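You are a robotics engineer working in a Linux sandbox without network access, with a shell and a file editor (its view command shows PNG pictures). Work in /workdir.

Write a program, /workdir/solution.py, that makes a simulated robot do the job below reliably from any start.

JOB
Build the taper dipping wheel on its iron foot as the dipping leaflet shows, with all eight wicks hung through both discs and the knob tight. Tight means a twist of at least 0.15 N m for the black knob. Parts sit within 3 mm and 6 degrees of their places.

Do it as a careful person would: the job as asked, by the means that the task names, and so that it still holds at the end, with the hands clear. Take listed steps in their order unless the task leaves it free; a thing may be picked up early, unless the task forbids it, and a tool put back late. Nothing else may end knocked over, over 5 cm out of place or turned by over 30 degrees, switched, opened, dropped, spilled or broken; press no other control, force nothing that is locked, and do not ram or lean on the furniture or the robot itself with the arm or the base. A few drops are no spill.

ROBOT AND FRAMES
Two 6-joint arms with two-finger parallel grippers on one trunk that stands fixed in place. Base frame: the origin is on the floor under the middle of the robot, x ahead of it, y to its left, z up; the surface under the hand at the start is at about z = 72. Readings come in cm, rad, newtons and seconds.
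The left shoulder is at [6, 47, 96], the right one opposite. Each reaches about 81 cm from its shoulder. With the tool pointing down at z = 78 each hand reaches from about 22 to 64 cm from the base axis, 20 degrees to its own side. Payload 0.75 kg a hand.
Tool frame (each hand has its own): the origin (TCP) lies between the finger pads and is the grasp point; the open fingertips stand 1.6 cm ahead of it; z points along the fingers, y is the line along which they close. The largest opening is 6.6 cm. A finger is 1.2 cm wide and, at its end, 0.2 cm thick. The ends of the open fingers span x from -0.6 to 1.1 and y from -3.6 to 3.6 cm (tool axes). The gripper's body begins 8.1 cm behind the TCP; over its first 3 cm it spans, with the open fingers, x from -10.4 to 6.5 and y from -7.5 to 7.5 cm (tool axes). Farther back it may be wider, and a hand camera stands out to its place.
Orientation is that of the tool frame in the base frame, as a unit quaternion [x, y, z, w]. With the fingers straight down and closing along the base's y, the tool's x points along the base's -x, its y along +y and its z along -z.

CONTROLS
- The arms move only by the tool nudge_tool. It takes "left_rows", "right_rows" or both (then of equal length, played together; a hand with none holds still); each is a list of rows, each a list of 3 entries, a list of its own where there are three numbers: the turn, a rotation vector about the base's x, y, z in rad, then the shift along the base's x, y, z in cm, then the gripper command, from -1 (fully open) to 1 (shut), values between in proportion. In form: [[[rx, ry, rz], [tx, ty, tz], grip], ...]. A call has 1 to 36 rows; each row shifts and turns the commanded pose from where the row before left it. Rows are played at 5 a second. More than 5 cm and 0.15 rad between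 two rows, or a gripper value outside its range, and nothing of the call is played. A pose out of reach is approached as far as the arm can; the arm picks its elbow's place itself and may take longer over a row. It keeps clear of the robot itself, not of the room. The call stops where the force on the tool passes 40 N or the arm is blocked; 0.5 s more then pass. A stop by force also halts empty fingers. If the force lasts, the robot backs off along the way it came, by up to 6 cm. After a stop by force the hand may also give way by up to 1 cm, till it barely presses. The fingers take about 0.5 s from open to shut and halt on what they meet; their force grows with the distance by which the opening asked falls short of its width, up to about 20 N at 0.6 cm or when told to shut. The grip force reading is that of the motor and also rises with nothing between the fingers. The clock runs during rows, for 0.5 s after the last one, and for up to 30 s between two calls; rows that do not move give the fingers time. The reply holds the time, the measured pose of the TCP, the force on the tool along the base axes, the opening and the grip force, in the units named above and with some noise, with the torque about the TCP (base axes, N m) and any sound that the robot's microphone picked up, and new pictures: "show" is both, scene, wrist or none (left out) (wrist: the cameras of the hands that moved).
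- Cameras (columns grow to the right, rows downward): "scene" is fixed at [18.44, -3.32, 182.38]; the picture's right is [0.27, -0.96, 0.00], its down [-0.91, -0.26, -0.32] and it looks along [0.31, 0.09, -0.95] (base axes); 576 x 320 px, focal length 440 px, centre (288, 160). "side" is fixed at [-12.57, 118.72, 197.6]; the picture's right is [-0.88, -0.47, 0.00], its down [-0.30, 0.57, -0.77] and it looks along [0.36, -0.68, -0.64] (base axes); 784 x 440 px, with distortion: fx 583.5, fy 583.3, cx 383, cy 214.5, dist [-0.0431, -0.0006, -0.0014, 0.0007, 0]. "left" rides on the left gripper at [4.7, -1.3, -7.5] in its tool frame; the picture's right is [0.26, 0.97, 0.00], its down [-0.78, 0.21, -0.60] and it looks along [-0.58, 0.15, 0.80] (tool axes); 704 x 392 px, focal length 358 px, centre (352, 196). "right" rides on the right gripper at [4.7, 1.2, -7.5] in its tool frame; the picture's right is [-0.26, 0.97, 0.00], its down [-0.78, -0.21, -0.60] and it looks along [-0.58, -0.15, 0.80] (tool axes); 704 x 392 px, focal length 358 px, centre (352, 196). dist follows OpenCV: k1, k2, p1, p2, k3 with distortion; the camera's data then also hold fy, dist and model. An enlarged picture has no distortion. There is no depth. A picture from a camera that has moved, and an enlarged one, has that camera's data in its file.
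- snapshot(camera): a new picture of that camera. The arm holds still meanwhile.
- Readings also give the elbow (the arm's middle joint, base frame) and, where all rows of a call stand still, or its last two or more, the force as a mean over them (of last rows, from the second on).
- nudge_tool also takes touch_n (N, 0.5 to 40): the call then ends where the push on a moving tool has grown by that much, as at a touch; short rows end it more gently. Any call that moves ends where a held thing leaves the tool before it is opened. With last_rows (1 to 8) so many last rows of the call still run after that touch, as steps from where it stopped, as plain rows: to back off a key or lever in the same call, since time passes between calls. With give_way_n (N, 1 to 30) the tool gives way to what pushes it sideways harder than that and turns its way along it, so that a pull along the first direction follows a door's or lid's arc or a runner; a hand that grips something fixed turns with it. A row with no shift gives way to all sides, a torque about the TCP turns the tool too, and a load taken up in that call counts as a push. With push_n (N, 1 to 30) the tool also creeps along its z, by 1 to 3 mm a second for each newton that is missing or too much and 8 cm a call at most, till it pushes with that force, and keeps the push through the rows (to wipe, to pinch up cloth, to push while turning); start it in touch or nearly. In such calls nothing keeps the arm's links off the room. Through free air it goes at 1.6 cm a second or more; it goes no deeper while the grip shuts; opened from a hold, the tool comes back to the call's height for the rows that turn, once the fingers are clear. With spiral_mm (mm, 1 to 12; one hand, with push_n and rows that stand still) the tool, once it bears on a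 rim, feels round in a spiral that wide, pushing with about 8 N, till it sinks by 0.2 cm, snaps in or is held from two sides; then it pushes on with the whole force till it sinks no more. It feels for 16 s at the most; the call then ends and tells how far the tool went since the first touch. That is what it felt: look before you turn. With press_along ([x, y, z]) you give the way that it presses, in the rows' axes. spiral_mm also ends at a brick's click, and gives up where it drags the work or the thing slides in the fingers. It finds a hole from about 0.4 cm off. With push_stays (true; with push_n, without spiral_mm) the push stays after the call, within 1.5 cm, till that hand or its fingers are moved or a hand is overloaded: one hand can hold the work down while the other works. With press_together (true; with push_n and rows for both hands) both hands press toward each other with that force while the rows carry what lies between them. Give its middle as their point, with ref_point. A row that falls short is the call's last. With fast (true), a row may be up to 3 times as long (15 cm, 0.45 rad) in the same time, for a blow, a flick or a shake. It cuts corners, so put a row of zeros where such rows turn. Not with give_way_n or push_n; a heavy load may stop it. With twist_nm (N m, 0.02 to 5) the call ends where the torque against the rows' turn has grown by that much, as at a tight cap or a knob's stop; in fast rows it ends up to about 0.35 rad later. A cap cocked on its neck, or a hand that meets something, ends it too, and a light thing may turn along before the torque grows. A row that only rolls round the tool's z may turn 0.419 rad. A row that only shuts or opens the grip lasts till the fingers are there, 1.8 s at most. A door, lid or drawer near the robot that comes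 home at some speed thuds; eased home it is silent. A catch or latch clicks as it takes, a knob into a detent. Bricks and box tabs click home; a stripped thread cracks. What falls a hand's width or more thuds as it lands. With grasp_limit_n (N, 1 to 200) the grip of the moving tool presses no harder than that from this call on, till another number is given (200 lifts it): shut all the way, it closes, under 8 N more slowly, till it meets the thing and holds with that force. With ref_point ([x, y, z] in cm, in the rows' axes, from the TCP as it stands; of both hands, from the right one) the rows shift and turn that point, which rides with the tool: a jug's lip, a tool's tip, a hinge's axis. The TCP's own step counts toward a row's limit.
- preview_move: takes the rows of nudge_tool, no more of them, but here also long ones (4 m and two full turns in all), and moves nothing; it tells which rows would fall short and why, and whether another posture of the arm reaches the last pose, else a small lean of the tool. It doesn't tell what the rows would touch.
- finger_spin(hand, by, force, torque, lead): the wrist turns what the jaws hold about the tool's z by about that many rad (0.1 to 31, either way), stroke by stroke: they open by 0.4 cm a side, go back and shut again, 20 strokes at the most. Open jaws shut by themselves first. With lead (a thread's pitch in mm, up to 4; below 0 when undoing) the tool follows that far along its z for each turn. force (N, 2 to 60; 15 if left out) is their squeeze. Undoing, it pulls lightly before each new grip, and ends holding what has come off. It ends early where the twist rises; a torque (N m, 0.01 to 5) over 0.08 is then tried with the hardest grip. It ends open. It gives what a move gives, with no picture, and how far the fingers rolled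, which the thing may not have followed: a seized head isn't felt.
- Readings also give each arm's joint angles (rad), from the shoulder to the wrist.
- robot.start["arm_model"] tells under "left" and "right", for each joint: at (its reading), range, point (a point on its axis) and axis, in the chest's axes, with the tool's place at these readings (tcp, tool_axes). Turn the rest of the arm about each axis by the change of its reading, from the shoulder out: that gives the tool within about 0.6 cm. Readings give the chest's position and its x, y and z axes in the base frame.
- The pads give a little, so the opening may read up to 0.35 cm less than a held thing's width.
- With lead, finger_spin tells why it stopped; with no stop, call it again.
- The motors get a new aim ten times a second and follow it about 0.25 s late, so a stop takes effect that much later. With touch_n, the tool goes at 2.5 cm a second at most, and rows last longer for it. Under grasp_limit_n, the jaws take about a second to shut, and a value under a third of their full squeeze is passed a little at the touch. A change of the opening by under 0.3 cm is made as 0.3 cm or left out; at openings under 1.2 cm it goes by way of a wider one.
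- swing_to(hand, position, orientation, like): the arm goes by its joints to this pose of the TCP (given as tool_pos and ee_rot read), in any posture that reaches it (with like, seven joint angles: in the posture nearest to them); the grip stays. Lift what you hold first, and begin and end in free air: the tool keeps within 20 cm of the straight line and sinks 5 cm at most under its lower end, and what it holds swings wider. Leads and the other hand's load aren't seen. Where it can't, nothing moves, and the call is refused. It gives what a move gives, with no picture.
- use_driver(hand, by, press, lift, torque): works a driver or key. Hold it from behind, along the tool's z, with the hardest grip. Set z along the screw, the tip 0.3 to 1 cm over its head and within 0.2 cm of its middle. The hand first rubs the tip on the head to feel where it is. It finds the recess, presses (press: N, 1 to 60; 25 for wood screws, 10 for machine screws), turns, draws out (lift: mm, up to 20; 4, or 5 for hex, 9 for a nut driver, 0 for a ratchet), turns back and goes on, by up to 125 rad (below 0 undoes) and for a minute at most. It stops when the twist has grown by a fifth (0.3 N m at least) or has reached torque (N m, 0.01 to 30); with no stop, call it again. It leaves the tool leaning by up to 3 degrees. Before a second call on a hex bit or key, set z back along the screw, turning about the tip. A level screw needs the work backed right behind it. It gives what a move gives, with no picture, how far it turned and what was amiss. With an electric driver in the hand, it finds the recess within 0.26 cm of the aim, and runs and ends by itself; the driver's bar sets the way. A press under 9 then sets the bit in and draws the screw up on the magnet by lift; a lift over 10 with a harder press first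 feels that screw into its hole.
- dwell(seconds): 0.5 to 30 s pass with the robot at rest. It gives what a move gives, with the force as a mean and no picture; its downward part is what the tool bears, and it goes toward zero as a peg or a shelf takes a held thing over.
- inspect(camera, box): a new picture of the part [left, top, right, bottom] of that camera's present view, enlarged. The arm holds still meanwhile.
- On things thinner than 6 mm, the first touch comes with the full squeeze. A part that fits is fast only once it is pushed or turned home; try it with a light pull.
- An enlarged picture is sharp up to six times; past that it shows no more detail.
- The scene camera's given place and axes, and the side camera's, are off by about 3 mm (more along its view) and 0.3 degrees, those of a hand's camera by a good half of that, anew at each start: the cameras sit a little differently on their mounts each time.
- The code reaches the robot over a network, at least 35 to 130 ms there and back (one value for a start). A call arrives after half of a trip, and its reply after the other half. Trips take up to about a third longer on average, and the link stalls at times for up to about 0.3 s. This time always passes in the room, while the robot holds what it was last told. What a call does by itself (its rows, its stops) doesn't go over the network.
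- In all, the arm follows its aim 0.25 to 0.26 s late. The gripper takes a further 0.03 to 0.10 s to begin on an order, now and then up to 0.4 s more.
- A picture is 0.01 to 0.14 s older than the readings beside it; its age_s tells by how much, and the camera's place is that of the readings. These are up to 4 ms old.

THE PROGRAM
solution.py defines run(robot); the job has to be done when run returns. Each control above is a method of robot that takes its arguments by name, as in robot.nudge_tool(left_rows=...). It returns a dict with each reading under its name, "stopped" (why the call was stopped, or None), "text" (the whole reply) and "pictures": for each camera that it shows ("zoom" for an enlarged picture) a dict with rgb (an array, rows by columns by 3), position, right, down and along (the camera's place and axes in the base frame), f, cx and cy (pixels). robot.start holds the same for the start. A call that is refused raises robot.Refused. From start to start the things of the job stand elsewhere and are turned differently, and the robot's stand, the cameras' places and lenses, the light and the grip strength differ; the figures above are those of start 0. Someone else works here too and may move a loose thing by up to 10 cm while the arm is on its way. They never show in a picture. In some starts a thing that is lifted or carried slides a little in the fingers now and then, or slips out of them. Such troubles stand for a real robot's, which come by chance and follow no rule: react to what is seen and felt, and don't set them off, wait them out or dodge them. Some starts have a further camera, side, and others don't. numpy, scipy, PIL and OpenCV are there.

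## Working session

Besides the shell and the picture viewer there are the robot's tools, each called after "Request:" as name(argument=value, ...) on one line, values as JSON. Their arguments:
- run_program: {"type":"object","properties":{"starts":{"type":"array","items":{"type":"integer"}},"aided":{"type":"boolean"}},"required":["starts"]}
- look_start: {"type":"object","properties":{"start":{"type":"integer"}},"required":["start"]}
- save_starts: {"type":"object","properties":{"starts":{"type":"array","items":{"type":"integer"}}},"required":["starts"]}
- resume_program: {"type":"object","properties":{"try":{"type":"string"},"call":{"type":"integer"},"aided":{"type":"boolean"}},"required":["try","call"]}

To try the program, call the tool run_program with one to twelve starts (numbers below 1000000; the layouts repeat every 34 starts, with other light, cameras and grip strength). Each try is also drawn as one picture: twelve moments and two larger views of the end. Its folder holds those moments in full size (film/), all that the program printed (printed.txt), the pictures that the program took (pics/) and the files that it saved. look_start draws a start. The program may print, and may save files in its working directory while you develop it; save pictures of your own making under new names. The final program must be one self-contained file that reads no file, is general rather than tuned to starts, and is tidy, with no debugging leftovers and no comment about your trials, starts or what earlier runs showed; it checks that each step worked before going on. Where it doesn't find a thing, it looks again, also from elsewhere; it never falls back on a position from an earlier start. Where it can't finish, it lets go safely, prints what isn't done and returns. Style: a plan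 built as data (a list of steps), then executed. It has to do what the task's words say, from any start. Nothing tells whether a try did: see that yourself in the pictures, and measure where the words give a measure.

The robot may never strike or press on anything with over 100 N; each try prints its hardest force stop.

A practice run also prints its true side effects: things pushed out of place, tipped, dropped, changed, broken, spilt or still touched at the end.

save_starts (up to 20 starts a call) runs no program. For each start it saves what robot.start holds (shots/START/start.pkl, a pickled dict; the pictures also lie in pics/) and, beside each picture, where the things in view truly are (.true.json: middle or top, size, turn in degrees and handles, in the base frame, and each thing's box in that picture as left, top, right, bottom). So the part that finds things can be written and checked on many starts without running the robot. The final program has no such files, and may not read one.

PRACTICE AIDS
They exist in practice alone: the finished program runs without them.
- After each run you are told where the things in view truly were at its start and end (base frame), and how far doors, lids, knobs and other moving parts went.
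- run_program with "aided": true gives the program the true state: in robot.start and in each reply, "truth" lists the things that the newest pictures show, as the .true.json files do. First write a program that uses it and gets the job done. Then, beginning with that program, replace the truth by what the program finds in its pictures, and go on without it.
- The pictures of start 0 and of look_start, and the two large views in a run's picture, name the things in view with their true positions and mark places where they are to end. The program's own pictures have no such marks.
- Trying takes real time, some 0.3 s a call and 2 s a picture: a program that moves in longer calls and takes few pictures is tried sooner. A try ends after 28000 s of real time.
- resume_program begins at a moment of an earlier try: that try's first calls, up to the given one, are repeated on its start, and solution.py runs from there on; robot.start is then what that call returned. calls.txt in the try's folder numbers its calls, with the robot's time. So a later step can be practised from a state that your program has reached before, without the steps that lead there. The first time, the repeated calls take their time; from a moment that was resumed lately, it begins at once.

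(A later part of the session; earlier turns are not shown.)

Request:
run_program(starts=[0,3,4,5,6,7,9,10,11,12,13,15], aided=true)

```text
start 0: the program ran to its end; ended at 60 s after 45 calls; force stops 0; side effects: none; picture: runs/008_start0/film.png
truly, at the start (base frame, cm): square post middle [41.0, 36.0, 79.9], turned -90.0 degrees; red guide disc middle [41.5, -18.3, 73.6], turned -83.0 degrees; blue wick disc middle [46.8, -34.1, 73.7], turned 151.0 degrees; wooden sleeve middle [61.6, -39.9, 73.4], turned -164.0 degrees; white keeper disc middle [57.8, -15.8, 73.4], turned -162.0 degrees; weighted wick middle [50.0, 38.5, 79.0], turned 0.0 degrees; weighted wick middle [50.0, 33.5, 79.0], turned 0.0 degrees; weighted wick middle [50.0, 28.5, 79.0], turned 0.0 degrees; weighted wick middle [50.0, 23.5, 79.0], turned 0.0 degrees; weighted wick middle [55.0, 38.5, 79.0], turned 0.0 degrees; weighted wick middle [55.0, 33.5, 79.0], turned 0.0 degrees; weighted wick middle [55.0, 28.5, 79.0], turned 0.0 degrees; weighted wick middle [55.0, 23.5, 79.0], turned 0.0 degrees; black knob middle [33.7, 27.2, 73.5], turned -94.0 degrees; wick rack board middle [47.0, 31.0, 77.4], turned -90.0 degrees; iron foot middle [47.0, 0.0, 73.7], turned -90.0 degrees
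truly, at the end (base frame, cm): square post middle [41.0, 36.0, 79.9], turned -90.0 degrees; red guide disc middle [41.5, -18.3, 73.6], turned -83.0 degrees; blue wick disc middle [46.8, -34.1, 73.7], turned 151.0 degrees; wooden sleeve middle [61.6, -39.9, 73.4], turned -164.0 degrees; white keeper disc middle [57.8, -15.8, 73.4], turned -162.0 degrees; weighted wick middle [50.0, 38.5, 79.0], turned 0.0 degrees; weighted wick middle [50.0, 33.5, 79.0], turned 0.0 degrees; weighted wick middle [50.0, 28.5, 79.0], turned 0.0 degrees; weighted wick middle [50.0, 23.5, 79.0], turned 0.0 degrees; weighted wick middle [55.0, 38.5, 79.0], turned 0.0 degrees; weighted wick middle [55.0, 33.5, 79.0], turned 0.0 degrees; weighted wick middle [55.0, 28.5, 79.0], turned 0.0 degrees; weighted wick middle [55.0, 23.5, 79.0], turned 0.0 degrees; black knob middle [33.7, 27.2, 73.5], turned -94.0 degrees; iron foot middle [47.0, 0.0, 73.7], turned -90.0 degrees; disc board middle [49.1, -24.6, 72.3], turned -83.0 degrees
[0 0s] left True [ 0.   -0.   -0.   -0.11  0.03 -0.06]
[0 0s] right True [-0.   -0.    0.   -0.15 -0.15  0.22]
[2 6s] right (45, -28) miss mm [1.59 0.27 0.98] [ 3.    1.06  8.51  3.48  3.01  3.49 19.05 22.09  9.99  2.99]
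[4 8s] right (62, -25) miss mm [-2.01 -1.41 -4.42] [ 2.95  0.05 10.38  3.    3.14  3.33 17.57 24.77  9.72  2.97]
[6 10s] right (47, -2) miss mm [-2.4   1.44 -0.82] [ 2.05  0.25 10.53  2.7   3.38  3.3  17.65 25.47  8.71  3.11]
[9 16s] left (47, 30) miss mm [ 0.61 -0.23 -0.24] [ 3.04  1.69  8.    3.37  3.7   3.52 19.53 21.98  9.87  3.75]
[11 18s] left (34, 30) miss mm [0.07 1.57 0.46] [ 2.85  1.64  7.71  3.2   3.41  3.51 19.42 22.17 10.15  3.45]
[13 21s] left (47, 6) miss mm [-1.48  1.32 -0.74] [ 2.8   1.98  8.51  2.8   3.28  3.25 19.43 22.86 10.14  3.34]
[16 27s] first [ 1.18 -0.19  1.24]
[17 28s]     [-0.92 -1.89 -1.96] [-0.24  0.2   0.04]
[18 29s]     [ 0.78 -0.09  1.14] [ 0.13 -0.03 -0.13]
[19 30s]     [-0.22 -0.59 -0.96] [ 0.05 -0.23  0.34]
[20 32s]     [ 1.08 -0.59 -0.16] [ 0.03 -0.06 -0.17]
[21 34s] first [-0.49  1.2  -0.67]
[22 34s]     [-0.49  0.2   0.43] [ 0.07  0.18 -0.11]
[23 36s]     [-0.89  0.3  -0.57] [-0.09 -0.02  0.19]
[24 36s]     [0.81 0.9  2.33] [ 0.16 -0.02 -0.24]
[25 38s]     [0.41 0.9  1.33] [-0.12 -0.17  0.42]
[26 39s] first [-0.1  -0.67  0.18]
[27 40s]     [0.8  0.23 0.28] [-0.01 -0.07 -0.06]
[28 41s]     [-0.2  -0.87 -1.22] [-0.05  0.18 -0.18]
[29 42s]     [0.   1.13 1.28] [-0.01 -0.07 -0.06]
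[30 43s]     [-0.6   0.63 -1.02] [ 0.21 -0.04  0.04]
[31 44s] first [ 1.2  -1.05  0.64]
[32 46s]     [ 0.4  -1.95 -1.46] [ 0.1   0.08 -0.12]
[33 46s]     [ 0.3  -0.85 -0.36] [ 0.1   0.08 -0.12]
[34 48s]     [ 0.7  -0.05  1.64] [-0.01 -0.07 -0.06]
[35 48s]     [ 0.1  -0.95 -1.56] [ 0.03 -0.06 -0.17]
[36 50s] first [ 0.36 -0.62 -0.48]
[37 51s]     [ 0.26 -0.72 -0.58] [-0.08 -0.09 -0.2 ]
[38 52s]     [-0.14 -1.12 -0.68] [-0.22  0.13 -0.35]
[39 53s]     [-0.24  0.08 -0.28] [ 0.01 -0.1   0.32]
[40 54s]     [-0.14 -0.22 -0.38] [-0.13 -0.03  0.29]
[41 56s] first [-0.34  1.01  1.31]
[42 57s]     [0.06 1.11 0.91] [ 0.08 -0.08  0.11]
[43 58s]     [ 1.26 -0.39  0.61] [ 0.03 -0.06 -0.17]
[44 59s]     [0.16 0.31 0.11] [0.11 0.31 0.03]
[45 60s]     [0.16 0.41 0.11] [ 0.13  0.35 -0.1 ]
[45 60s] cpu 2

start 3: the program ran to its end; ended at 59 s after 45 calls; force stops 0; side effects: none; picture: runs/008_start3/film.png
truly, at the start (base frame, cm): square post middle [44.5, 34.1, 79.9], turned -86.0 degrees; red guide disc middle [42.9, -15.8, 73.6], turned -113.0 degrees; blue wick disc middle [50.3, -31.5, 73.7], turned 89.0 degrees; wooden sleeve middle [60.6, -37.8, 74.9], turned -102.0 degrees; white keeper disc middle [63.2, -15.5, 73.4], turned 164.0 degrees; weighted wick middle [53.3, 37.3, 79.0], turned 4.0 degrees; weighted wick middle [53.6, 32.3, 79.0], turned 4.0 degrees; weighted wick middle [54.0, 27.3, 79.0], turned 4.0 degrees; weighted wick middle [54.4, 22.3, 79.0], turned 4.0 degrees; weighted wick middle [58.2, 37.6, 79.0], turned 4.0 degrees; weighted wick middle [58.6, 32.6, 79.0], turned 4.0 degrees; weighted wick middle [59.0, 27.7, 79.0], turned 4.0 degrees; weighted wick middle [59.3, 22.7, 79.0], turned 4.0 degrees; black knob middle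 [50.9, 42.9, 73.5], turned 43.0 degrees; wick rack board middle [50.8, 29.6, 77.4], turned -86.0 degrees; iron foot middle [52.0, 0.0, 73.7], turned -90.0 degrees
truly, at the end (base frame, cm): square post middle [44.5, 34.1, 79.9], turned -86.0 degrees; red guide disc middle [42.9, -15.8, 73.6], turned -113.0 degrees; blue wick disc middle [50.3, -31.5, 73.7], turned 89.0 degrees; wooden sleeve middle [60.6, -37.8, 74.9], turned -102.0 degrees; white keeper disc middle [63.2, -15.5, 73.4], turned 164.0 degrees; weighted wick middle [53.3, 37.3, 79.0], turned 4.0 degrees; weighted wick middle [53.6, 32.3, 79.0], turned 4.0 degrees; weighted wick middle [54.0, 27.3, 79.0], turned 4.0 degrees; weighted wick middle [54.4, 22.3, 79.0], turned 4.0 degrees; weighted wick middle [58.2, 37.6, 79.0], turned 4.0 degrees; weighted wick middle [58.6, 32.6, 79.0], turned 4.0 degrees; weighted wick middle [59.0, 27.7, 79.0], turned 4.0 degrees; black knob middle [50.9, 42.9, 73.5], turned 43.0 degrees; iron foot middle [52.0, 0.0, 73.7], turned -90.0 degrees; disc board middle [52.0, -25.0, 72.3], turned -90.0 degrees; wick rack board middle [50.8, 29.6, 77.4], turned -86.0 degrees
[0 0s] left True [-0.    0.   -0.    0.02 -0.12  0.21]
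[0 0s] right True [-0.    0.   -0.    0.06  0.15 -0.12]
[2 6s] right (45, -28) miss mm [-0.58 -0.12 -1.63] [ 3.01  1.15  8.4   3.5   3.03  3.49 19.12 22.22 10.25  2.97]
[4 8s] right (62, -25) miss mm [ 0.13 -0.03 -0.13] [ 2.97  1.26  8.3   3.5   3.22  3.47 19.21 22.41 10.16  2.99]
[6 11s] right (47, -2) miss mm [ 1.23 -0.79 -0.43] [ 3.24  1.03  8.25  3.31  3.2   3.48 18.95 22.45 10.58  2.94]
[9 16s] left (47, 30) miss mm [-0.02 -1.61  1.66] [ 2.88  2.15  7.59  2.62  3.18  3.49 19.85 22.39 10.98  3.2 ]
[11 18s] left (34, 30) miss mm [-0.57  0.59  0.06] [ 2.8   1.96  7.29  2.56  3.03  3.47 19.78 22.65 11.01  3.04]
[13 21s] left (47, 6) miss mm [-0.65  0.11 -1.94] [ 2.83  1.86  7.57  2.53  3.09  2.76 18.82 24.94 10.66  3.1 ]
[16 27s] first [-0.22  0.71  1.04]
[17 28s]     [-0.32 -0.19 -1.06] [-0.24  0.09  0.13]
[18 29s]     [-1.22  0.61 -0.96] [-0.03  0.27  0.11]
[19 30s]     [ 0.68 -0.09 -0.16] [ 0.12 -0.14 -0.39]
[20 31s]     [-0.12  0.01 -0.86] [-0.04  0.15 -0.15]
[21 33s] first [-1.09  0.2   1.33]
[22 34s]     [0.61 1.   2.03] [ 0.29 -0.01  0.17]
[23 35s]     [ 0.21 -0.4   0.93] [-0.01 -0.07 -0.06]
[24 36s]     [-0.19  0.2   0.03] [-0.14  0.   -0.08]
[25 37s]     [-0.29  0.4  -0.07] [-0.07  0.03  0.05]
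[26 38s] first [0.8  0.13 0.38]
[27 40s]     [ 0.6  -0.07 -0.62] [-0.2  -0.05  0.16]
[28 40s]     [ 0.5  -0.27 -0.72] [-0.17 -0.01  0.02]
[29 42s]     [ 0.3  -0.07 -0.32] [ 0.11 -0.07  0.  ]
[30 42s]     [-0.1  -0.37 -0.52] [-0.01 -0.07 -0.06]
[31 44s] first [ 0.5  -0.15 -0.36]
[32 45s]     [-0.   -1.15 -1.36] [-0.28  0.08 -0.11]
[33 46s]     [ 0.9  -0.45  0.34] [-0.08 -0.09 -0.2 ]
[34 47s]     [-0.8  -0.65 -1.36] [-0.1   0.13  0.06]
[35 48s]     [-0.6   0.05 -1.26] [-0.05  0.11  0.34]
[36 50s] first [-1.14  0.38  0.52]
[37 50s]     [0.36 0.18 0.32] [-0.1  -0.25  0.03]
[38 52s]     [-0.54 -0.32 -0.38] [-0.34  0.06  0.1 ]
[39 52s]     [-0.94  0.18 -0.48] [-0.14  0.12  0.17]
[40 53s]     [0.36 0.28 0.32] [ 0.03 -0.06 -0.17]
[41 55s] first [-0.84  1.81  0.21]
[42 56s]     [-0.94  0.41 -0.99] [-0.2  -0.16  0.25]
[43 57s]     [ 0.36  0.31 -0.19] [-0.01  0.05 -0.16]
[44 58s]     [ 0.36  0.21 -0.29] [-0.07  0.03  0.05]
[45 59s]     [ 0.36  0.41 -0.09] [0.04 0.03 0.12]
[45 59s] cpu 3

start 4: the program ran to its end; ended at 59 s after 45 calls; force stops 0; side effects: none; picture: runs/008_start4/film.png
truly, at the start (base frame, cm): square post middle [40.6, 35.4, 79.9], turned -89.0 degrees; red guide disc middle [40.4, -17.3, 73.6], turned -91.0 degrees; blue wick disc middle [35.3, -34.1, 73.7], turned -140.0 degrees; wooden sleeve middle [54.0, -37.5, 74.9], turned 24.0 degrees; white keeper disc middle [58.6, -26.1, 73.4], turned 108.0 degrees; weighted wick middle [49.6, 38.1, 79.0], turned 1.0 degrees; weighted wick middle [49.7, 33.1, 79.0], turned 1.0 degrees; weighted wick middle [49.7, 28.1, 79.0], turned 1.0 degrees; weighted wick middle [49.8, 23.1, 79.0], turned 1.0 degrees; weighted wick middle [54.6, 38.2, 79.0], turned 1.0 degrees; weighted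 wick middle [54.7, 33.2, 79.0], turned 1.0 degrees; weighted wick middle [54.7, 28.2, 79.0], turned 1.0 degrees; weighted wick middle [54.8, 23.2, 79.0], turned 1.0 degrees; black knob middle [44.5, 27.7, 74.1], turned 37.0 degrees; iron foot middle [47.0, 0.0, 73.7], turned -90.0 degrees; wick rack board middle [46.7, 30.5, 77.4], turned -89.0 degrees
truly, at the end (base frame, cm): square post middle [40.6, 35.4, 79.9], turned -89.0 degrees; red guide disc middle [40.4, -17.3, 73.6], turned -91.0 degrees; blue wick disc middle [35.3, -34.1, 73.7], turned -140.0 degrees; wooden sleeve middle [54.0, -37.5, 74.9], turned 24.0 degrees; white keeper disc middle [58.6, -26.1, 73.4], turned 108.0 degrees; weighted wick middle [49.6, 38.1, 79.0], turned 1.0 degrees; weighted wick middle [49.7, 33.1, 79.0], turned 1.0 degrees; weighted wick middle [49.7, 28.1, 79.0], turned 1.0 degrees; weighted wick middle [49.8, 23.1, 79.0], turned 1.0 degrees; weighted wick middle [54.6, 38.2, 79.0], turned 1.0 degrees; weighted wick middle [54.7, 33.2, 79.0], turned 1.0 degrees; weighted wick middle [54.7, 28.2, 79.0], turned 1.0 degrees; weighted wick middle [54.8, 23.2, 79.0], turned 1.0 degrees; black knob middle [44.5, 27.7, 74.1], turned 37.0 degrees; iron foot middle [47.0, 0.0, 73.7], turned -90.0 degrees; disc board middle [47.1, -24.6, 72.3], turned -91.0 degrees
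[0 0s] left True [-0.    0.   -0.   -0.07 -0.07 -0.08]
[0 0s] right True [-0.    0.    0.    0.29  0.06 -0.01]
[2 6s] right (45, -28) miss mm [-0.1   0.27 -0.45] [ 3.    1.25  8.36  3.47  2.94  3.49 19.2  22.36 10.36  2.94]
[4 8s] right (62, -25) miss mm [ 0.5  -1.34 -1.75] [ 2.89  0.68  8.56  2.75  2.96  3.18 18.41 23.6  10.29  2.95]
[6 11s] right (47, -2) miss mm [ 0.54 -0.12 -1.85] [ 2.78  0.42  8.5   2.77  2.94  2.84 17.97 24.46 10.6   2.92]
[9 16s] left (47, 30) miss mm [1.7  0.46 1.01] [ 2.9   1.59  7.36  2.84  3.46  3.51 19.48 21.44  9.78  3.5 ]
[11 18s] left (34, 30) miss mm [ 0.55 -0.95 -0.49] [ 3.04  2.03  7.61  2.42  3.59  3.51 19.56 20.81  9.72  3.63]
[13 21s] left (47, 6) miss mm [ 0.65  1.55 -1.39] [ 3.28  1.79  7.95  2.23  3.49  3.44 18.62 22.37 10.51  3.54]
[16 27s] first [0.28 0.21 1.64]
[17 28s]     [0.08 0.01 0.94] [ 0.29 -0.13  0.27]
[18 29s]     [ 0.48 -0.29  0.74] [ 0.14 -0.29  0.09]
[19 30s]     [ 0.48 -0.29  0.74] [ 0.14 -0.29  0.09]
[20 31s]     [-0.42  0.11 -0.76] [-0.21  0.1   0.03]
[21 33s] first [ 0.01  0.9  -0.47]
[22 34s]     [-0.29  0.8   0.03] [ 0.33 -0.08 -0.32]
[23 35s]     [-0.09  0.4   0.73] [ 0.1   0.08 -0.12]
[24 36s]     [-0.29  0.3   0.23] [-0.06 -0.12  0.18]
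[25 37s]     [-0.39 -0.2   0.03] [ 0.12  0.12 -0.26]
[26 39s] first [-0.1  -0.07 -1.12]
[27 40s]     [0.1  0.13 0.28] [-0.08 -0.09 -0.2 ]
[28 40s]     [-0.5   0.53 -0.72] [-0.01 -0.07 -0.06]
[29 42s]     [-0.4   0.43  0.48] [0.   0.16 0.1 ]
[30 42s]     [-0.9   0.03 -1.22] [0.   0.16 0.1 ]
[31 44s] first [ 0.4  -1.75 -1.26]
[32 45s]     [-0.3  -0.45 -0.46] [-0.01 -0.07 -0.06]
[33 46s]     [-0.4  -0.15 -0.26] [-0.07  0.03  0.05]
[34 47s]     [-0.1   0.25  0.24] [ 0.08 -0.08  0.11]
[35 48s]     [-0.5   0.25  0.24] [-0.07  0.03  0.05]
[36 50s] first [-0.24  0.28  0.22]
[37 51s]     [ 0.56 -0.72  0.42] [-0.2  -0.28  0.  ]
[38 52s]     [ 0.46 -0.52  0.42] [-0.18 -0.24 -0.14]
[39 53s]     [ 0.36 -0.42  0.42] [-0.11 -0.1  -0.09]
[40 54s]     [ 0.36 -0.32  0.42] [-0.11 -0.1  -0.09]
[41 55s] first [0.86 1.21 1.71]
[42 56s]     [-0.54 -0.49 -1.09] [0.   0.16 0.1 ]
[43 57s]     [0.56 0.21 0.71] [0.17 0.1  0.01]
[44 58s]     [ 0.06 -0.19 -0.69] [ 0.1   0.08 -0.12]
[45 59s]     [ 0.66 -0.49  0.91] [-0.2  -0.16  0.25]
[45 59s] cpu 3

start 5: the program ran to its end; ended at 60 s after 45 calls; force stops 0; side effects: none; picture: runs/008_start5/film.png
truly, at the start (base frame, cm): square post middle [31.0, 36.0, 79.9], turned -90.0 degrees; red guide disc middle [29.4, -18.9, 73.6], turned 101.0 degrees; blue wick disc middle [36.3, -43.1, 73.5], turned 101.0 degrees; wooden sleeve middle [40.3, -29.2, 74.9], turned -60.0 degrees; white keeper disc middle [54.5, -31.6, 73.2], turned 160.0 degrees; weighted wick middle [40.0, 38.5, 79.0], turned 0.0 degrees; weighted wick middle [40.0, 33.5, 79.0], turned 0.0 degrees; weighted wick middle [40.0, 28.5, 79.0], turned 0.0 degrees; weighted wick middle [40.0, 23.5, 79.0], turned 0.0 degrees; weighted wick middle [45.0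, 38.5, 79.0], turned 0.0 degrees; weighted wick middle [45.0, 33.5, 79.0], turned 0.0 degrees; weighted wick middle [45.0, 28.5, 79.0], turned 0.0 degrees; weighted wick middle [45.0, 23.5, 79.0], turned 0.0 degrees; black knob middle [28.1, 28.2, 74.1], turned 68.0 degrees; wick rack board middle [37.0, 31.0, 77.4], turned -90.0 degrees; iron foot middle [37.0, 0.0, 73.7], turned -90.0 degrees
truly, at the end (base frame, cm): square post middle [31.0, 36.0, 79.9], turned -90.0 degrees; red guide disc middle [29.4, -18.9, 73.6], turned 101.0 degrees; blue wick disc middle [36.3, -43.1, 73.5], turned 101.0 degrees; wooden sleeve middle [40.3, -29.2, 74.9], turned -60.0 degrees; white keeper disc middle [54.5, -31.6, 73.2], turned 160.0 degrees; weighted wick middle [40.0, 38.5, 79.0], turned 0.0 degrees; weighted wick middle [40.0, 33.5, 79.0], turned 0.0 degrees; weighted wick middle [40.0, 28.5, 79.0], turned 0.0 degrees; weighted wick middle [40.0, 23.5, 79.0], turned 0.0 degrees; weighted wick middle [45.0, 38.5, 79.0], turned 0.0 degrees; weighted wick middle [45.0, 33.5, 79.0], turned 0.0 degrees; weighted wick middle [45.0, 28.5, 79.0], turned 0.0 degrees; weighted wick middle [45.0, 23.5, 79.0], turned 0.0 degrees; black knob middle [28.1, 28.2, 74.1], turned 68.0 degrees; iron foot middle [37.0, 0.0, 73.7], turned -90.0 degrees; disc board middle [37.6, -26.8, 72.3], turned -93.0 degrees
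[0 0s] left True [ 0.   -0.   -0.   -0.15 -0.11  0.02]
[0 0s] right True [-0.   -0.   -0.    0.21 -0.09 -0.05]
[2 6s] right (45, -28) miss mm [-0.84 -0.13 -1.17] [ 2.98  1.09  8.43  3.49  3.02  3.53 19.07 22.13 10.18  2.98]
[4 8s] right (62, -25) miss mm [ 0.47  1.4  -0.77] [ 3.13  0.41  8.06  3.24  3.16  3.48 18.29 22.62 10.48  2.97]
[6 11s] right (47, -2) miss mm [-2.2   0.77  0.03] [ 2.57  0.58  8.32  3.12  3.08  3.08 18.44 22.79  9.63  3.08]
[9 16s] left (47, 30) miss mm [0.44 0.29 0.82] [ 2.9   1.62  7.96  3.2   3.08  3.49 19.48 21.81 10.17  3.08]
[11 19s] left (34, 30) miss mm [0.85 0.7  0.02] [ 2.84  1.7   8.1   3.56  3.11  3.47 19.48 21.59 10.43  3.12]
[13 22s] left (47, 6) miss mm [-0.86 -2.39 -0.78] [ 2.54  1.26  7.82  3.09  3.13  2.43 18.5  23.24  9.79  3.13]
[16 28s] first [0.78 0.11 0.44]
[17 29s]     [-0.02 -0.59 -0.86] [-0.02  0.12  0.23]
[18 30s]     [-0.12 -0.79 -0.96] [-0.21  0.1   0.03]
[19 31s]     [-0.32 -0.09 -0.66] [ 0.07  0.18 -0.11]
[20 32s]     [ 0.18 -0.29 -0.56] [-0.01 -0.07 -0.06]
[21 34s] first [-0.09  1.1  -0.07]
[22 35s]     [-0.19 -0.2  -0.27] [ 0.03  0.17 -0.01]
[23 36s]     [-0.09  0.   -0.27] [ 0.1   0.08 -0.12]
[24 37s]     [ 0.31 -0.1   0.33] [-0.03 -0.11  0.08]
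[25 38s]     [0.51 0.   0.43] [-0.03 -0.11  0.08]
[26 40s] first [-0.1   1.23 -1.02]
[27 40s]     [0.7  0.33 0.48] [ 0.15 -0.06  0.24]
[28 42s]     [-0.4  -1.47 -2.42] [-0.34  0.17  0.01]
[29 42s]     [ 0.   -0.57 -0.72] [-0.11  0.01 -0.19]
[30 44s]     [ 0.3  -0.17  0.08] [ 0.28 -0.13 -0.08]
[31 45s] first [0.6  0.45 1.44]
[32 46s]     [-0.3  -0.85 -0.86] [-0.21 -0.02 -0.22]
[33 47s]     [-0.6   0.55  0.34] [-0.05 -0.    0.43]
[34 48s]     [0.1  0.85 0.84] [ 0.28 -0.13 -0.08]
[35 49s]     [0.9  0.45 0.94] [ 0.1  -0.41 -0.06]
[36 51s] first [ 1.66  1.48 -1.28]
[37 52s]     [ 0.46  0.28 -0.18] [ 0.11 -0.07  0.  ]
[38 53s]     [-0.34 -0.42 -0.88] [-0.14  0.24  0.07]
[39 54s]     [ 0.36 -0.12  0.02] [-0.04  0.04 -0.05]
[40 55s]     [ 1.16 -0.02  0.22] [ 0.07 -0.19 -0.14]
[41 56s] first [ 0.16 -0.19  0.71]
[42 57s]     [0.26 0.71 0.91] [ 0.11 -0.07  0.  ]
[43 58s]     [-0.24  0.61  0.41] [0.04 0.03 0.12]
[44 59s]     [-0.24  0.61  0.41] [0.04 0.03 0.12]
[45 60s]     [-0.24  0.61  0.41] [0.04 0.03 0.12]
[45 60s] cpu 3

start 6: the program ran to its end; ended at 57 s after 45 calls; force stops 0; side effects: none; picture: runs/008_start6/film.png
truly, at the start (base frame, cm): square post middle [35.3, 39.5, 79.9], turned -91.0 degrees; red guide disc middle [36.5, -11.6, 73.6], turned 10.0 degrees; blue wick disc middle [37.2, -31.0, 73.7], turned 28.0 degrees; wooden sleeve middle [49.9, -32.8, 74.9], turned 42.0 degrees; white keeper disc middle [59.5, -12.5, 73.2], turned -105.0 degrees; weighted wick middle [44.3, 41.9, 79.0], turned -1.0 degrees; weighted wick middle [44.3, 36.9, 79.0], turned -1.0 degrees; weighted wick middle [44.2, 31.9, 79.0], turned -1.0 degrees; weighted wick middle [44.1, 26.9, 79.0], turned -1.0 degrees; weighted wick middle [49.3,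 41.8, 79.0], turned -1.0 degrees; weighted wick middle [49.3, 36.8, 79.0], turned -1.0 degrees; weighted wick middle [49.2, 31.8, 79.0], turned -1.0 degrees; weighted wick middle [49.1, 26.8, 79.0], turned -1.0 degrees; black knob middle [38.0, 31.3, 74.1], turned 127.0 degrees; iron foot middle [42.0, 5.0, 73.7], turned -90.0 degrees; wick rack board middle [41.2, 34.4, 77.4], turned -91.0 degrees
truly, at the end (base frame, cm): square post middle [35.3, 39.5, 79.9], turned -91.0 degrees; red guide disc middle [36.5, -11.6, 73.6], turned 10.0 degrees; blue wick disc middle [37.2, -31.0, 73.7], turned 28.0 degrees; wooden sleeve middle [49.9, -32.8, 74.9], turned 42.0 degrees; white keeper disc middle [59.5, -12.5, 73.2], turned -105.0 degrees; weighted wick middle [44.3, 41.9, 79.0], turned -1.0 degrees; weighted wick middle [44.3, 36.9, 79.0], turned -1.0 degrees; weighted wick middle [44.2, 31.9, 79.0], turned -1.0 degrees; weighted wick middle [44.1, 26.9, 79.0], turned -1.0 degrees; weighted wick middle [49.3, 41.8, 79.0], turned -1.0 degrees; weighted wick middle [49.3, 36.8, 79.0], turned -1.0 degrees; weighted wick middle [49.2, 31.8, 79.0], turned -1.0 degrees; weighted wick middle [49.1, 26.8, 79.0], turned -1.0 degrees; black knob middle [38.0, 31.3, 74.1], turned 127.0 degrees; disc board middle [42.0, -20.0, 72.3], turned -90.0 degrees; iron foot middle [42.0, 5.0, 73.7], turned -90.0 degrees
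[0 0s] left True [-0.   -0.   -0.   -0.03 -0.07 -0.07]
[0 0s] right True [ 0.    0.    0.    0.11  0.17 -0.21]
[2 6s] right (45, -28) miss mm [-0.46 -1.12 -1.48] [ 2.98  1.21  8.36  3.5   2.95  3.52 19.17 22.3  10.36  2.95]
[4 8s] right (62, -25) miss mm [ 0.53  1.19 -1.28] [ 3.1   0.6   7.88  3.5   2.97  3.52 18.36 23.34 10.55  2.96]
[6 11s] right (47, -2) miss mm [-1.62  0.67 -0.88] [ 2.51  0.45  8.25  3.3   2.97  3.44 18.15 23.63 10.32  2.98]
[9 16s] left (47, 30) miss mm [0.65 0.27 2.01] [ 2.95  2.31  7.54  3.17  3.11  3.48 20.   21.95 10.68  3.12]
[11 18s] left (34, 30) miss mm [ 0.21  1.72 -1.09] [ 2.88  2.6   7.02  3.32  2.86  3.06 19.93 20.93 10.63  2.86]
[13 21s] left (47, 6) miss mm [ 0.35  0.02 -2.49] [ 2.91  2.13  7.06  3.29  2.91  2.99 18.26 24.04 10.7   2.91]
[16 27s] first [-0.62  0.61  1.14]
[17 28s]     [0.78 0.31 1.54] [ 0.32 -0.12  0.16]
[18 29s]     [ 0.38 -0.89 -0.16] [ 0.15  0.13 -0.37]
[19 30s]     [-0.12 -0.39 -0.26] [ 0.02  0.09 -0.29]
[20 31s]     [0.08 0.31 0.44] [-0.06 -0.12  0.18]
[21 32s] first [ 0.51  0.2  -0.17]
[22 33s]     [ 0.31 -0.4   0.53] [ 0.2  -0.01 -0.34]
[23 34s]     [-0.09 -0.1  -0.67] [-0.1   0.25 -0.03]
[24 35s]     [ 0.21  0.   -0.17] [-0.01  0.05 -0.16]
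[25 36s]     [ 0.21  0.1  -0.27] [-0.01  0.05 -0.16]
[26 37s] first [ 0.3  -0.27  0.48]
[27 38s]     [-0.7  -0.17 -1.02] [0.01 0.02 0.22]
[28 39s]     [ 0.8  -1.07  0.08] [-0.01 -0.18 -0.31]
[29 40s]     [0.9  0.33 1.18] [ 0.11 -0.07  0.  ]
[30 41s]     [0.5  0.03 0.78] [ 0.04 -0.2  -0.04]
[31 43s] first [-0.8   0.35 -1.76]
[32 44s]     [-0.5   0.35 -0.46] [ 0.1   0.08 -0.12]
[33 44s]     [-0.5   0.45  0.04] [ 0.2   0.11 -0.09]
[34 45s]     [-0.1  -0.35  0.04] [-0.1   0.13  0.06]
[35 46s]     [ 0.2  -0.15  0.44] [-0.11  0.01 -0.19]
[36 48s] first [0.26 0.58 1.42]
[37 49s]     [-0.14 -0.22 -0.88] [ 0.1   0.08 -0.12]
[38 50s]     [0.46 0.68 2.02] [-0.13 -0.03  0.29]
[39 51s]     [ 0.36 -0.02  0.62] [ 0.16 -0.02 -0.24]
[40 52s]     [0.26 0.08 0.52] [-0.06 -0.12  0.18]
[41 53s] first [0.96 0.21 1.11]
[42 54s]     [0.76 0.41 1.21] [ 0.17 -0.28 -0.02]
[43 55s]     [0.76 0.41 1.21] [ 0.21 -0.38 -0.03]
[44 56s]     [0.66 0.31 1.11] [ 0.17 -0.28 -0.02]
[45 57s]     [0.66 0.31 1.11] [ 0.17 -0.28 -0.02]
[45 57s] cpu 3

start 7: the program ran to its end; ended at 60 s after 45 calls; force stops 0; side effects: none; picture: runs/008_start7/film.png
truly, at the start (base frame, cm): square post middle [49.9, 35.2, 79.9], turned -93.0 degrees; red guide disc middle [49.7, -15.3, 73.6], turned 101.0 degrees; blue wick disc middle [57.8, -41.6, 73.5], turned -24.0 degrees; wooden sleeve middle [59.4, -27.4, 74.9], turned 70.0 degrees; white keeper disc middle [72.6, -25.4, 73.2], turned -76.0 degrees; weighted wick middle [59.0, 37.2, 79.0], turned -3.0 degrees; weighted wick middle [58.7, 32.2, 79.0], turned -3.0 degrees; weighted wick middle [58.4, 27.2, 79.0], turned -3.0 degrees; weighted wick middle [58.1, 22.2, 79.0], turned -3.0 degrees; weighted wick middle [64.0, 36.9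, 79.0], turned -3.0 degrees; weighted wick middle [63.7, 31.9, 79.0], turned -3.0 degrees; weighted wick middle [63.4, 26.9, 79.0], turned -3.0 degrees; weighted wick middle [63.1, 22.0, 79.0], turned -3.0 degrees; black knob middle [39.4, 26.4, 73.5], turned 93.0 degrees; wick rack board middle [55.6, 29.9, 77.4], turned -93.0 degrees; iron foot middle [57.0, 0.0, 73.7], turned -90.0 degrees
truly, at the end (base frame, cm): square post middle [49.9, 35.2, 79.9], turned -93.0 degrees; red guide disc middle [49.7, -15.3, 73.6], turned 101.0 degrees; blue wick disc middle [57.8, -41.6, 73.5], turned -24.0 degrees; wooden sleeve middle [59.4, -27.4, 74.9], turned 70.0 degrees; white keeper disc middle [72.6, -25.4, 73.2], turned -76.0 degrees; weighted wick middle [59.0, 37.2, 79.0], turned -3.0 degrees; weighted wick middle [58.7, 32.2, 79.0], turned -3.0 degrees; weighted wick middle [58.4, 27.2, 79.0], turned -3.0 degrees; weighted wick middle [58.1, 22.2, 79.0], turned -3.0 degrees; weighted wick middle [64.0, 36.9, 79.0], turned -3.0 degrees; weighted wick middle [63.7, 31.9, 79.0], turned -3.0 degrees; weighted wick middle [63.4, 26.9, 79.0], turned -3.0 degrees; weighted wick middle [63.1, 22.0, 79.0], turned -3.0 degrees; black knob middle [39.4, 26.4, 73.5], turned 93.0 degrees; iron foot middle [57.0, 0.0, 73.7], turned -90.0 degrees; disc board middle [56.4, -24.7, 72.3], turned -86.0 degrees
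[0 0s] left True [-0.   -0.   -0.    0.21 -0.06 -0.14]
[0 0s] right True [-0.    0.    0.   -0.19  0.01  0.2 ]
[2 6s] right (45, -28) miss mm [-0.02 -0.19 -1.98] [ 2.98  1.1   8.44  3.51  3.    3.54 19.08 22.15 10.15  3.  ]
[4 8s] right (62, -25) miss mm [-1.71  0.22  0.02] [ 3.01  1.25  9.31  3.42  2.53  3.5  19.28 21.9  10.07  2.97]
[6 11s] right (47, -2) miss mm [-0.67  1.79 -0.98] [ 2.35  1.05  9.08  3.3   2.78  3.22 18.94 22.62  9.42  3.09]
[9 16s] left (47, 30) miss mm [ 1.78 -1.17  2.38] [ 2.67  1.12  6.75  3.43  2.97  3.5  19.1  21.9  10.95  2.97]
[11 18s] left (34, 30) miss mm [-0.35 -1.02 -1.92] [ 2.84  1.73  6.49  2.45  2.98  2.87 19.2  20.07  9.98  2.97]
[13 22s] left (47, 6) miss mm [ 2.   -1.23 -2.42] [ 2.84  0.85  5.7   2.41  3.22  2.61 17.18 23.3  10.44  3.2 ]
[16 28s] first [-0.12 -2.29  0.14]
[17 29s]     [ 0.98 -0.49  0.34] [ 0.09  0.23 -0.25]
[18 30s]     [ 0.38 -0.59 -0.36] [0.   0.16 0.1 ]
[19 31s]     [-0.12 -0.69 -0.56] [-0.14  0.24  0.07]
[20 32s]     [-0.62 -0.19 -0.66] [-0.14  0.24  0.07]
[21 33s] first [2.51 1.5  4.53]
[22 34s]     [-0.29  0.4   0.83] [-0.03  0.27  0.11]
[23 36s]     [ 0.21 -0.2  -0.07] [-0.14  0.12 -0.18]
[24 36s]     [ 0.01  0.   -1.07] [-0.14  0.   -0.08]
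[25 38s]     [ 0.01 -0.3  -1.17] [-0.24  0.09  0.13]
[26 39s] first [ 0.8  -0.87 -0.42]
[27 40s]     [ 0.1  -0.07 -0.92] [-0.01 -0.07 -0.06]
[28 41s]     [ 0.2  -0.47 -0.32] [-0.28  0.08 -0.11]
[29 42s]     [ 0.4  -0.07 -0.82] [-0.01 -0.07 -0.06]
[30 43s]     [ 0.2  -0.27 -0.82] [-0.04  0.04 -0.05]
[31 44s] first [-1.8   0.85 -1.86]
[32 45s]     [-1.4  -0.15 -1.96] [-0.14  0.12 -0.18]
[33 46s]     [-0.   -1.05 -1.26] [-0.15  0.15 -0.21]
[34 47s]     [1.1  0.65 0.34] [ 0.14 -0.29  0.09]
[35 48s]     [-0.5   0.75 -0.46] [ 0.08 -0.08  0.11]
[36 50s] first [-1.54 -1.22 -0.28]
[37 51s]     [-1.24  0.08  1.42] [-0.07  0.03  0.05]
[38 52s]     [ 0.06 -0.12  0.82] [ 0.04 -0.09  0.21]
[39 53s]     [ 0.26 -0.02  0.92] [ 0.14 -0.17 -0.01]
[40 54s]     [ 0.16  0.08 -0.58] [-0.01 -0.07 -0.06]
[41 56s] first [-1.24 -0.19 -0.59]
[42 57s]     [ 0.56  0.31 -0.39] [-0.13 -0.14  0.04]
[43 58s]     [-0.34  0.41 -0.89] [-0.1   0.13  0.06]
[44 59s]     [ 0.16  0.01 -1.79] [-0.07  0.03  0.05]
[45 60s]     [ 0.46 -0.19  0.11] [-0.14  0.   -0.08]
[45 60s] cpu 3

start 9: the program ran to its end; ended at 60 s after 45 calls; force stops 0; side effects: none; picture: runs/008_start9/film.png
truly, at the start (base frame, cm): square post middle [36.0, 36.0, 79.9], turned -90.0 degrees; red guide disc middle [35.9, -18.0, 73.6], turned -93.0 degrees; blue wick disc middle [30.1, -41.0, 73.5], turned 1.0 degrees; wooden sleeve middle [41.5, -28.7, 74.9], turned 81.0 degrees; white keeper disc middle [50.9, -23.8, 73.4], turned -104.0 degrees; weighted wick middle [45.0, 38.5, 79.0], turned 0.0 degrees; weighted wick middle [45.0, 33.5, 79.0], turned 0.0 degrees; weighted wick middle [45.0, 28.5, 79.0], turned 0.0 degrees; weighted wick middle [45.0, 23.5, 79.0], turned 0.0 degrees; weighted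 wick middle [50.0, 38.5, 79.0], turned 0.0 degrees; weighted wick middle [50.0, 33.5, 79.0], turned 0.0 degrees; weighted wick middle [50.0, 28.5, 79.0], turned 0.0 degrees; weighted wick middle [50.0, 23.5, 79.0], turned 0.0 degrees; black knob middle [25.5, 35.9, 73.5], turned -23.0 degrees; iron foot middle [42.0, 0.0, 73.7], turned -90.0 degrees; wick rack board middle [42.0, 31.0, 77.4], turned -90.0 degrees
truly, at the end (base frame, cm): square post middle [36.0, 36.0, 79.9], turned -90.0 degrees; red guide disc middle [35.9, -18.0, 73.6], turned -93.0 degrees; blue wick disc middle [30.1, -41.0, 73.5], turned 1.0 degrees; wooden sleeve middle [41.5, -28.7, 74.9], turned 81.0 degrees; white keeper disc middle [50.9, -23.8, 73.4], turned -104.0 degrees; weighted wick middle [45.0, 38.5, 79.0], turned 0.0 degrees; weighted wick middle [45.0, 33.5, 79.0], turned 0.0 degrees; weighted wick middle [45.0, 28.5, 79.0], turned 0.0 degrees; weighted wick middle [45.0, 23.5, 79.0], turned 0.0 degrees; weighted wick middle [50.0, 38.5, 79.0], turned 0.0 degrees; weighted wick middle [50.0, 33.5, 79.0], turned 0.0 degrees; weighted wick middle [50.0, 28.5, 79.0], turned 0.0 degrees; weighted wick middle [50.0, 23.5, 79.0], turned 0.0 degrees; black knob middle [25.5, 35.9, 73.5], turned -23.0 degrees; iron foot middle [42.0, 0.0, 73.7], turned -90.0 degrees; disc board middle [42.2, -25.6, 72.3], turned -93.0 degrees
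[0 0s] left True [-0.   -0.   -0.   -0.13 -0.04 -0.03]
[0 0s] right True [-0.   -0.    0.   -0.23  0.18  0.09]
[2 6s] right (45, -28) miss mm [-0.86  0.   -1.05] [ 3.    1.15  8.4   3.49  3.03  3.5  19.12 22.21 10.27  2.97]
[4 8s] right (62, -25) miss mm [ 0.75  0.21 -0.95] [ 3.    1.    7.98  3.48  3.64  3.47 18.82 23.09 10.17  3.  ]
[6 11s] right (47, -2) miss mm [ 0.25 -0.04 -0.55] [ 3.56  0.83  7.97  3.51  3.66  2.7  18.6  23.3  10.22  3.  ]
[9 16s] left (47, 30) miss mm [-0.22 -0.33  0.86] [ 3.    1.78  8.19  3.49  3.01  3.51 19.59 22.12 10.48  3.02]
[11 18s] left (34, 30) miss mm [ 0.07  1.15 -0.24] [ 2.91  1.88  7.88  2.96  2.78  3.5  19.5  21.8  10.47  2.77]
[13 22s] left (47, 6) miss mm [ 0.07 -0.02 -0.84] [ 2.92  1.82  7.86  2.98  2.87  2.86 19.11 22.76 10.32  2.86]
[16 28s] first [0.18 1.01 0.74]
[17 28s]     [0.58 0.81 0.34] [-0.01  0.05 -0.16]
[18 30s]     [0.58 0.81 0.34] [-0.01  0.05 -0.16]
[19 30s]     [-0.62 -0.59 -1.66] [-0.14  0.24  0.07]
[20 32s]     [0.88 1.41 0.94] [-0.04 -0.34 -0.08]
[21 33s] first [-0.79  0.6  -0.57]
[22 34s]     [ 0.01 -0.2  -0.47] [ 0.18 -0.05  0.14]
[23 35s]     [-0.19  0.    0.33] [-0.01 -0.07 -0.06]
[24 36s]     [-0.19  0.    0.33] [-0.01 -0.07 -0.06]
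[25 37s]     [-0.19  0.    0.33] [-0.01 -0.07 -0.06]
[26 39s] first [ 0.8  -0.67 -0.92]
[27 40s]     [1.1  0.13 0.68] [ 0.06 -0.16 -0.18]
[28 41s]     [-1.9  -0.37 -3.02] [-0.15  0.31  0.46]
[29 42s]     [-0.1  -1.17 -1.22] [-0.11  0.01 -0.19]
[30 43s]     [-1.    1.13  0.28] [0.12 0.28 0.41]
[31 44s] first [-0.3   0.05 -0.66]
[32 45s]     [ 0.1  -0.65 -0.56] [-0.14  0.   -0.08]
[33 46s]     [ 0.1  -0.55 -0.56] [-0.14  0.   -0.08]
[34 47s]     [-0.   -0.75 -0.66] [-0.18  0.11 -0.07]
[35 48s]     [ 0.1  -0.75 -0.66] [-0.18  0.11 -0.07]
[36 50s] first [-0.54 -0.72 -1.38]
[37 51s]     [0.06 0.08 0.12] [ 0.1   0.08 -0.12]
[38 52s]     [-0.64  0.78  0.12] [-0.02  0.12  0.23]
[39 53s]     [ 0.56 -0.72 -0.48] [ 0.3  -0.09 -0.22]
[40 54s]     [ 0.06 -0.12  0.72] [-0.06 -0.12  0.18]
[41 56s] first [-0.64  0.61  0.61]
[42 56s]     [-0.44  0.61  0.71] [ 0.11 -0.07  0.  ]
[43 58s]     [-0.14  0.31  0.81] [ 0.13 -0.03 -0.13]
[44 58s]     [-0.34 -0.49  0.01] [-0.15  0.15 -0.21]
[45 60s]     [-0.04  0.61  0.41] [0.22 0.08 0.29]
[45 60s] cpu 3

start 10: the program ran to its end; ended at 59 s after 45 calls; force stops 0; side effects: none; picture: runs/008_start10/film.png
truly, at the start (base frame, cm): square post middle [39.8, 41.2, 79.9], turned -93.0 degrees; red guide disc middle [39.2, -13.1, 73.6], turned -87.0 degrees; blue wick disc middle [36.5, -33.9, 73.7], turned -110.0 degrees; wooden sleeve middle [50.5, -30.0, 74.9], turned -38.0 degrees; white keeper disc middle [63.8, -25.2, 73.2], turned 174.0 degrees; weighted wick middle [49.0, 43.2, 79.0], turned -3.0 degrees; weighted wick middle [48.7, 38.2, 79.0], turned -3.0 degrees; weighted wick middle [48.4, 33.2, 79.0], turned -3.0 degrees; weighted wick middle [48.1, 28.2, 79.0], turned -3.0 degrees; weighted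 wick middle [54.0, 42.9, 79.0], turned -3.0 degrees; weighted wick middle [53.7, 37.9, 79.0], turned -3.0 degrees; weighted wick middle [53.4, 32.9, 79.0], turned -3.0 degrees; weighted wick middle [53.1, 27.9, 79.0], turned -3.0 degrees; black knob middle [41.9, 33.3, 74.1], turned 147.0 degrees; wick rack board middle [45.5, 35.9, 77.4], turned -93.0 degrees; iron foot middle [47.0, 5.0, 73.7], turned -90.0 degrees
truly, at the end (base frame, cm): square post middle [39.8, 41.2, 79.9], turned -93.0 degrees; red guide disc middle [39.2, -13.1, 73.6], turned -87.0 degrees; blue wick disc middle [36.5, -33.9, 73.7], turned -110.0 degrees; wooden sleeve middle [50.5, -30.0, 74.9], turned -38.0 degrees; white keeper disc middle [63.8, -25.2, 73.2], turned 174.0 degrees; weighted wick middle [49.0, 43.2, 79.0], turned -3.0 degrees; weighted wick middle [48.7, 38.2, 79.0], turned -3.0 degrees; weighted wick middle [48.4, 33.2, 79.0], turned -3.0 degrees; weighted wick middle [48.1, 28.2, 79.0], turned -3.0 degrees; weighted wick middle [54.0, 42.9, 79.0], turned -3.0 degrees; weighted wick middle [53.4, 32.9, 79.0], turned -3.0 degrees; weighted wick middle [53.1, 27.9, 79.0], turned -3.0 degrees; black knob middle [41.9, 33.3, 74.1], turned 147.0 degrees; disc board middle [46.3, -20.0, 72.3], turned -87.0 degrees; iron foot middle [47.0, 5.0, 73.7], turned -90.0 degrees; wick rack board middle [45.5, 35.9, 77.4], turned -93.0 degrees
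[0 0s] left True [-0.    0.   -0.   -0.2   0.2   0.03]
[0 0s] right True [ 0.   -0.   -0.   -0.15  0.05  0.04]
[2 6s] right (45, -28) miss mm [ 1.6   0.74 -0.93] [ 3.    1.17  8.45  3.5   2.98  3.5  19.14 22.25 10.13  2.98]
[4 8s] right (62, -25) miss mm [-0.7  -1.73 -2.23] [ 2.86  0.92  9.3   3.51  3.    3.52 18.63 23.8   9.81  3.  ]
[6 11s] right (47, -2) miss mm [ 2.06 -1.08  0.77] [ 3.34  1.    8.99  3.39  2.96  3.43 18.78 23.45 10.23  2.95]
[9 16s] left (47, 30) miss mm [ 0.52 -1.66 -1.07] [ 2.98  0.26  8.17  3.48  3.39  3.51 18.44 21.94  9.64  3.42]
[11 18s] left (34, 30) miss mm [-0.81  0.8   0.73] [ 2.93 -0.05  7.85  3.36  3.06  3.49 18.27 22.73  9.61  3.07]
[13 21s] left (47, 6) miss mm [-2.55 -2.   -0.97] [ 2.42  0.1   8.07  2.4   3.15  3.46 18.   24.13  8.4   3.15]
[16 27s] first [ 0.88 -0.59 -0.26]
[17 28s]     [-0.02 -1.39 -1.16] [-0.27  0.31  0.05]
[18 29s]     [ 0.28 -0.39 -0.56] [-0.14  0.   -0.08]
[19 30s]     [ 0.28 -0.39 -0.56] [-0.14  0.   -0.08]
[20 31s]     [ 0.28 -0.39 -0.56] [-0.14  0.   -0.08]
[21 33s] first [-0.89  0.1   1.03]
[22 34s]     [-0.89  0.1   0.93] [ 0.03  0.17 -0.01]
[23 35s]     [-0.79  0.1   0.23] [-0.01  0.05 -0.16]
[24 36s]     [-0.09  0.8   1.13] [ 0.28 -0.24  0.02]
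[25 37s]     [ 0.61 -0.9  -0.27] [-0.21 -0.02 -0.22]
[26 38s] first [ 0.2  -1.07  0.38]
[27 39s]     [-0.7   0.63  0.38] [0.04 0.03 0.12]
[28 40s]     [0.4  0.73 0.58] [ 0.28 -0.24  0.02]
[29 41s]     [-0.1   0.03  0.68] [-0.07  0.14 -0.04]
[30 42s]     [-0.3   0.73  0.18] [ 0.18 -0.05  0.14]
[31 44s] first [ 1.6  -0.35 -0.86]
[32 45s]     [-0.6   1.25  0.34] [ 0.18 -0.05  0.14]
[33 46s]     [ 0.5  -0.35  0.14] [-0.18 -0.24 -0.14]
[34 47s]     [ 0.3  -0.45  0.04] [-0.25 -0.26 -0.27]
[35 48s]     [0.5  1.55 0.94] [ 0.34 -0.22 -0.19]
[36 49s] first [-0.34 -0.92 -0.58]
[37 50s]     [ 0.86 -0.12  0.12] [-0.07  0.03  0.05]
[38 51s]     [ 0.56  0.28 -0.18] [ 0.2   0.11 -0.09]
[39 52s]     [-1.24 -0.12 -1.28] [ 0.03  0.17 -0.01]
[40 53s]     [-0.74 -1.12 -1.28] [-0.14  0.   -0.08]
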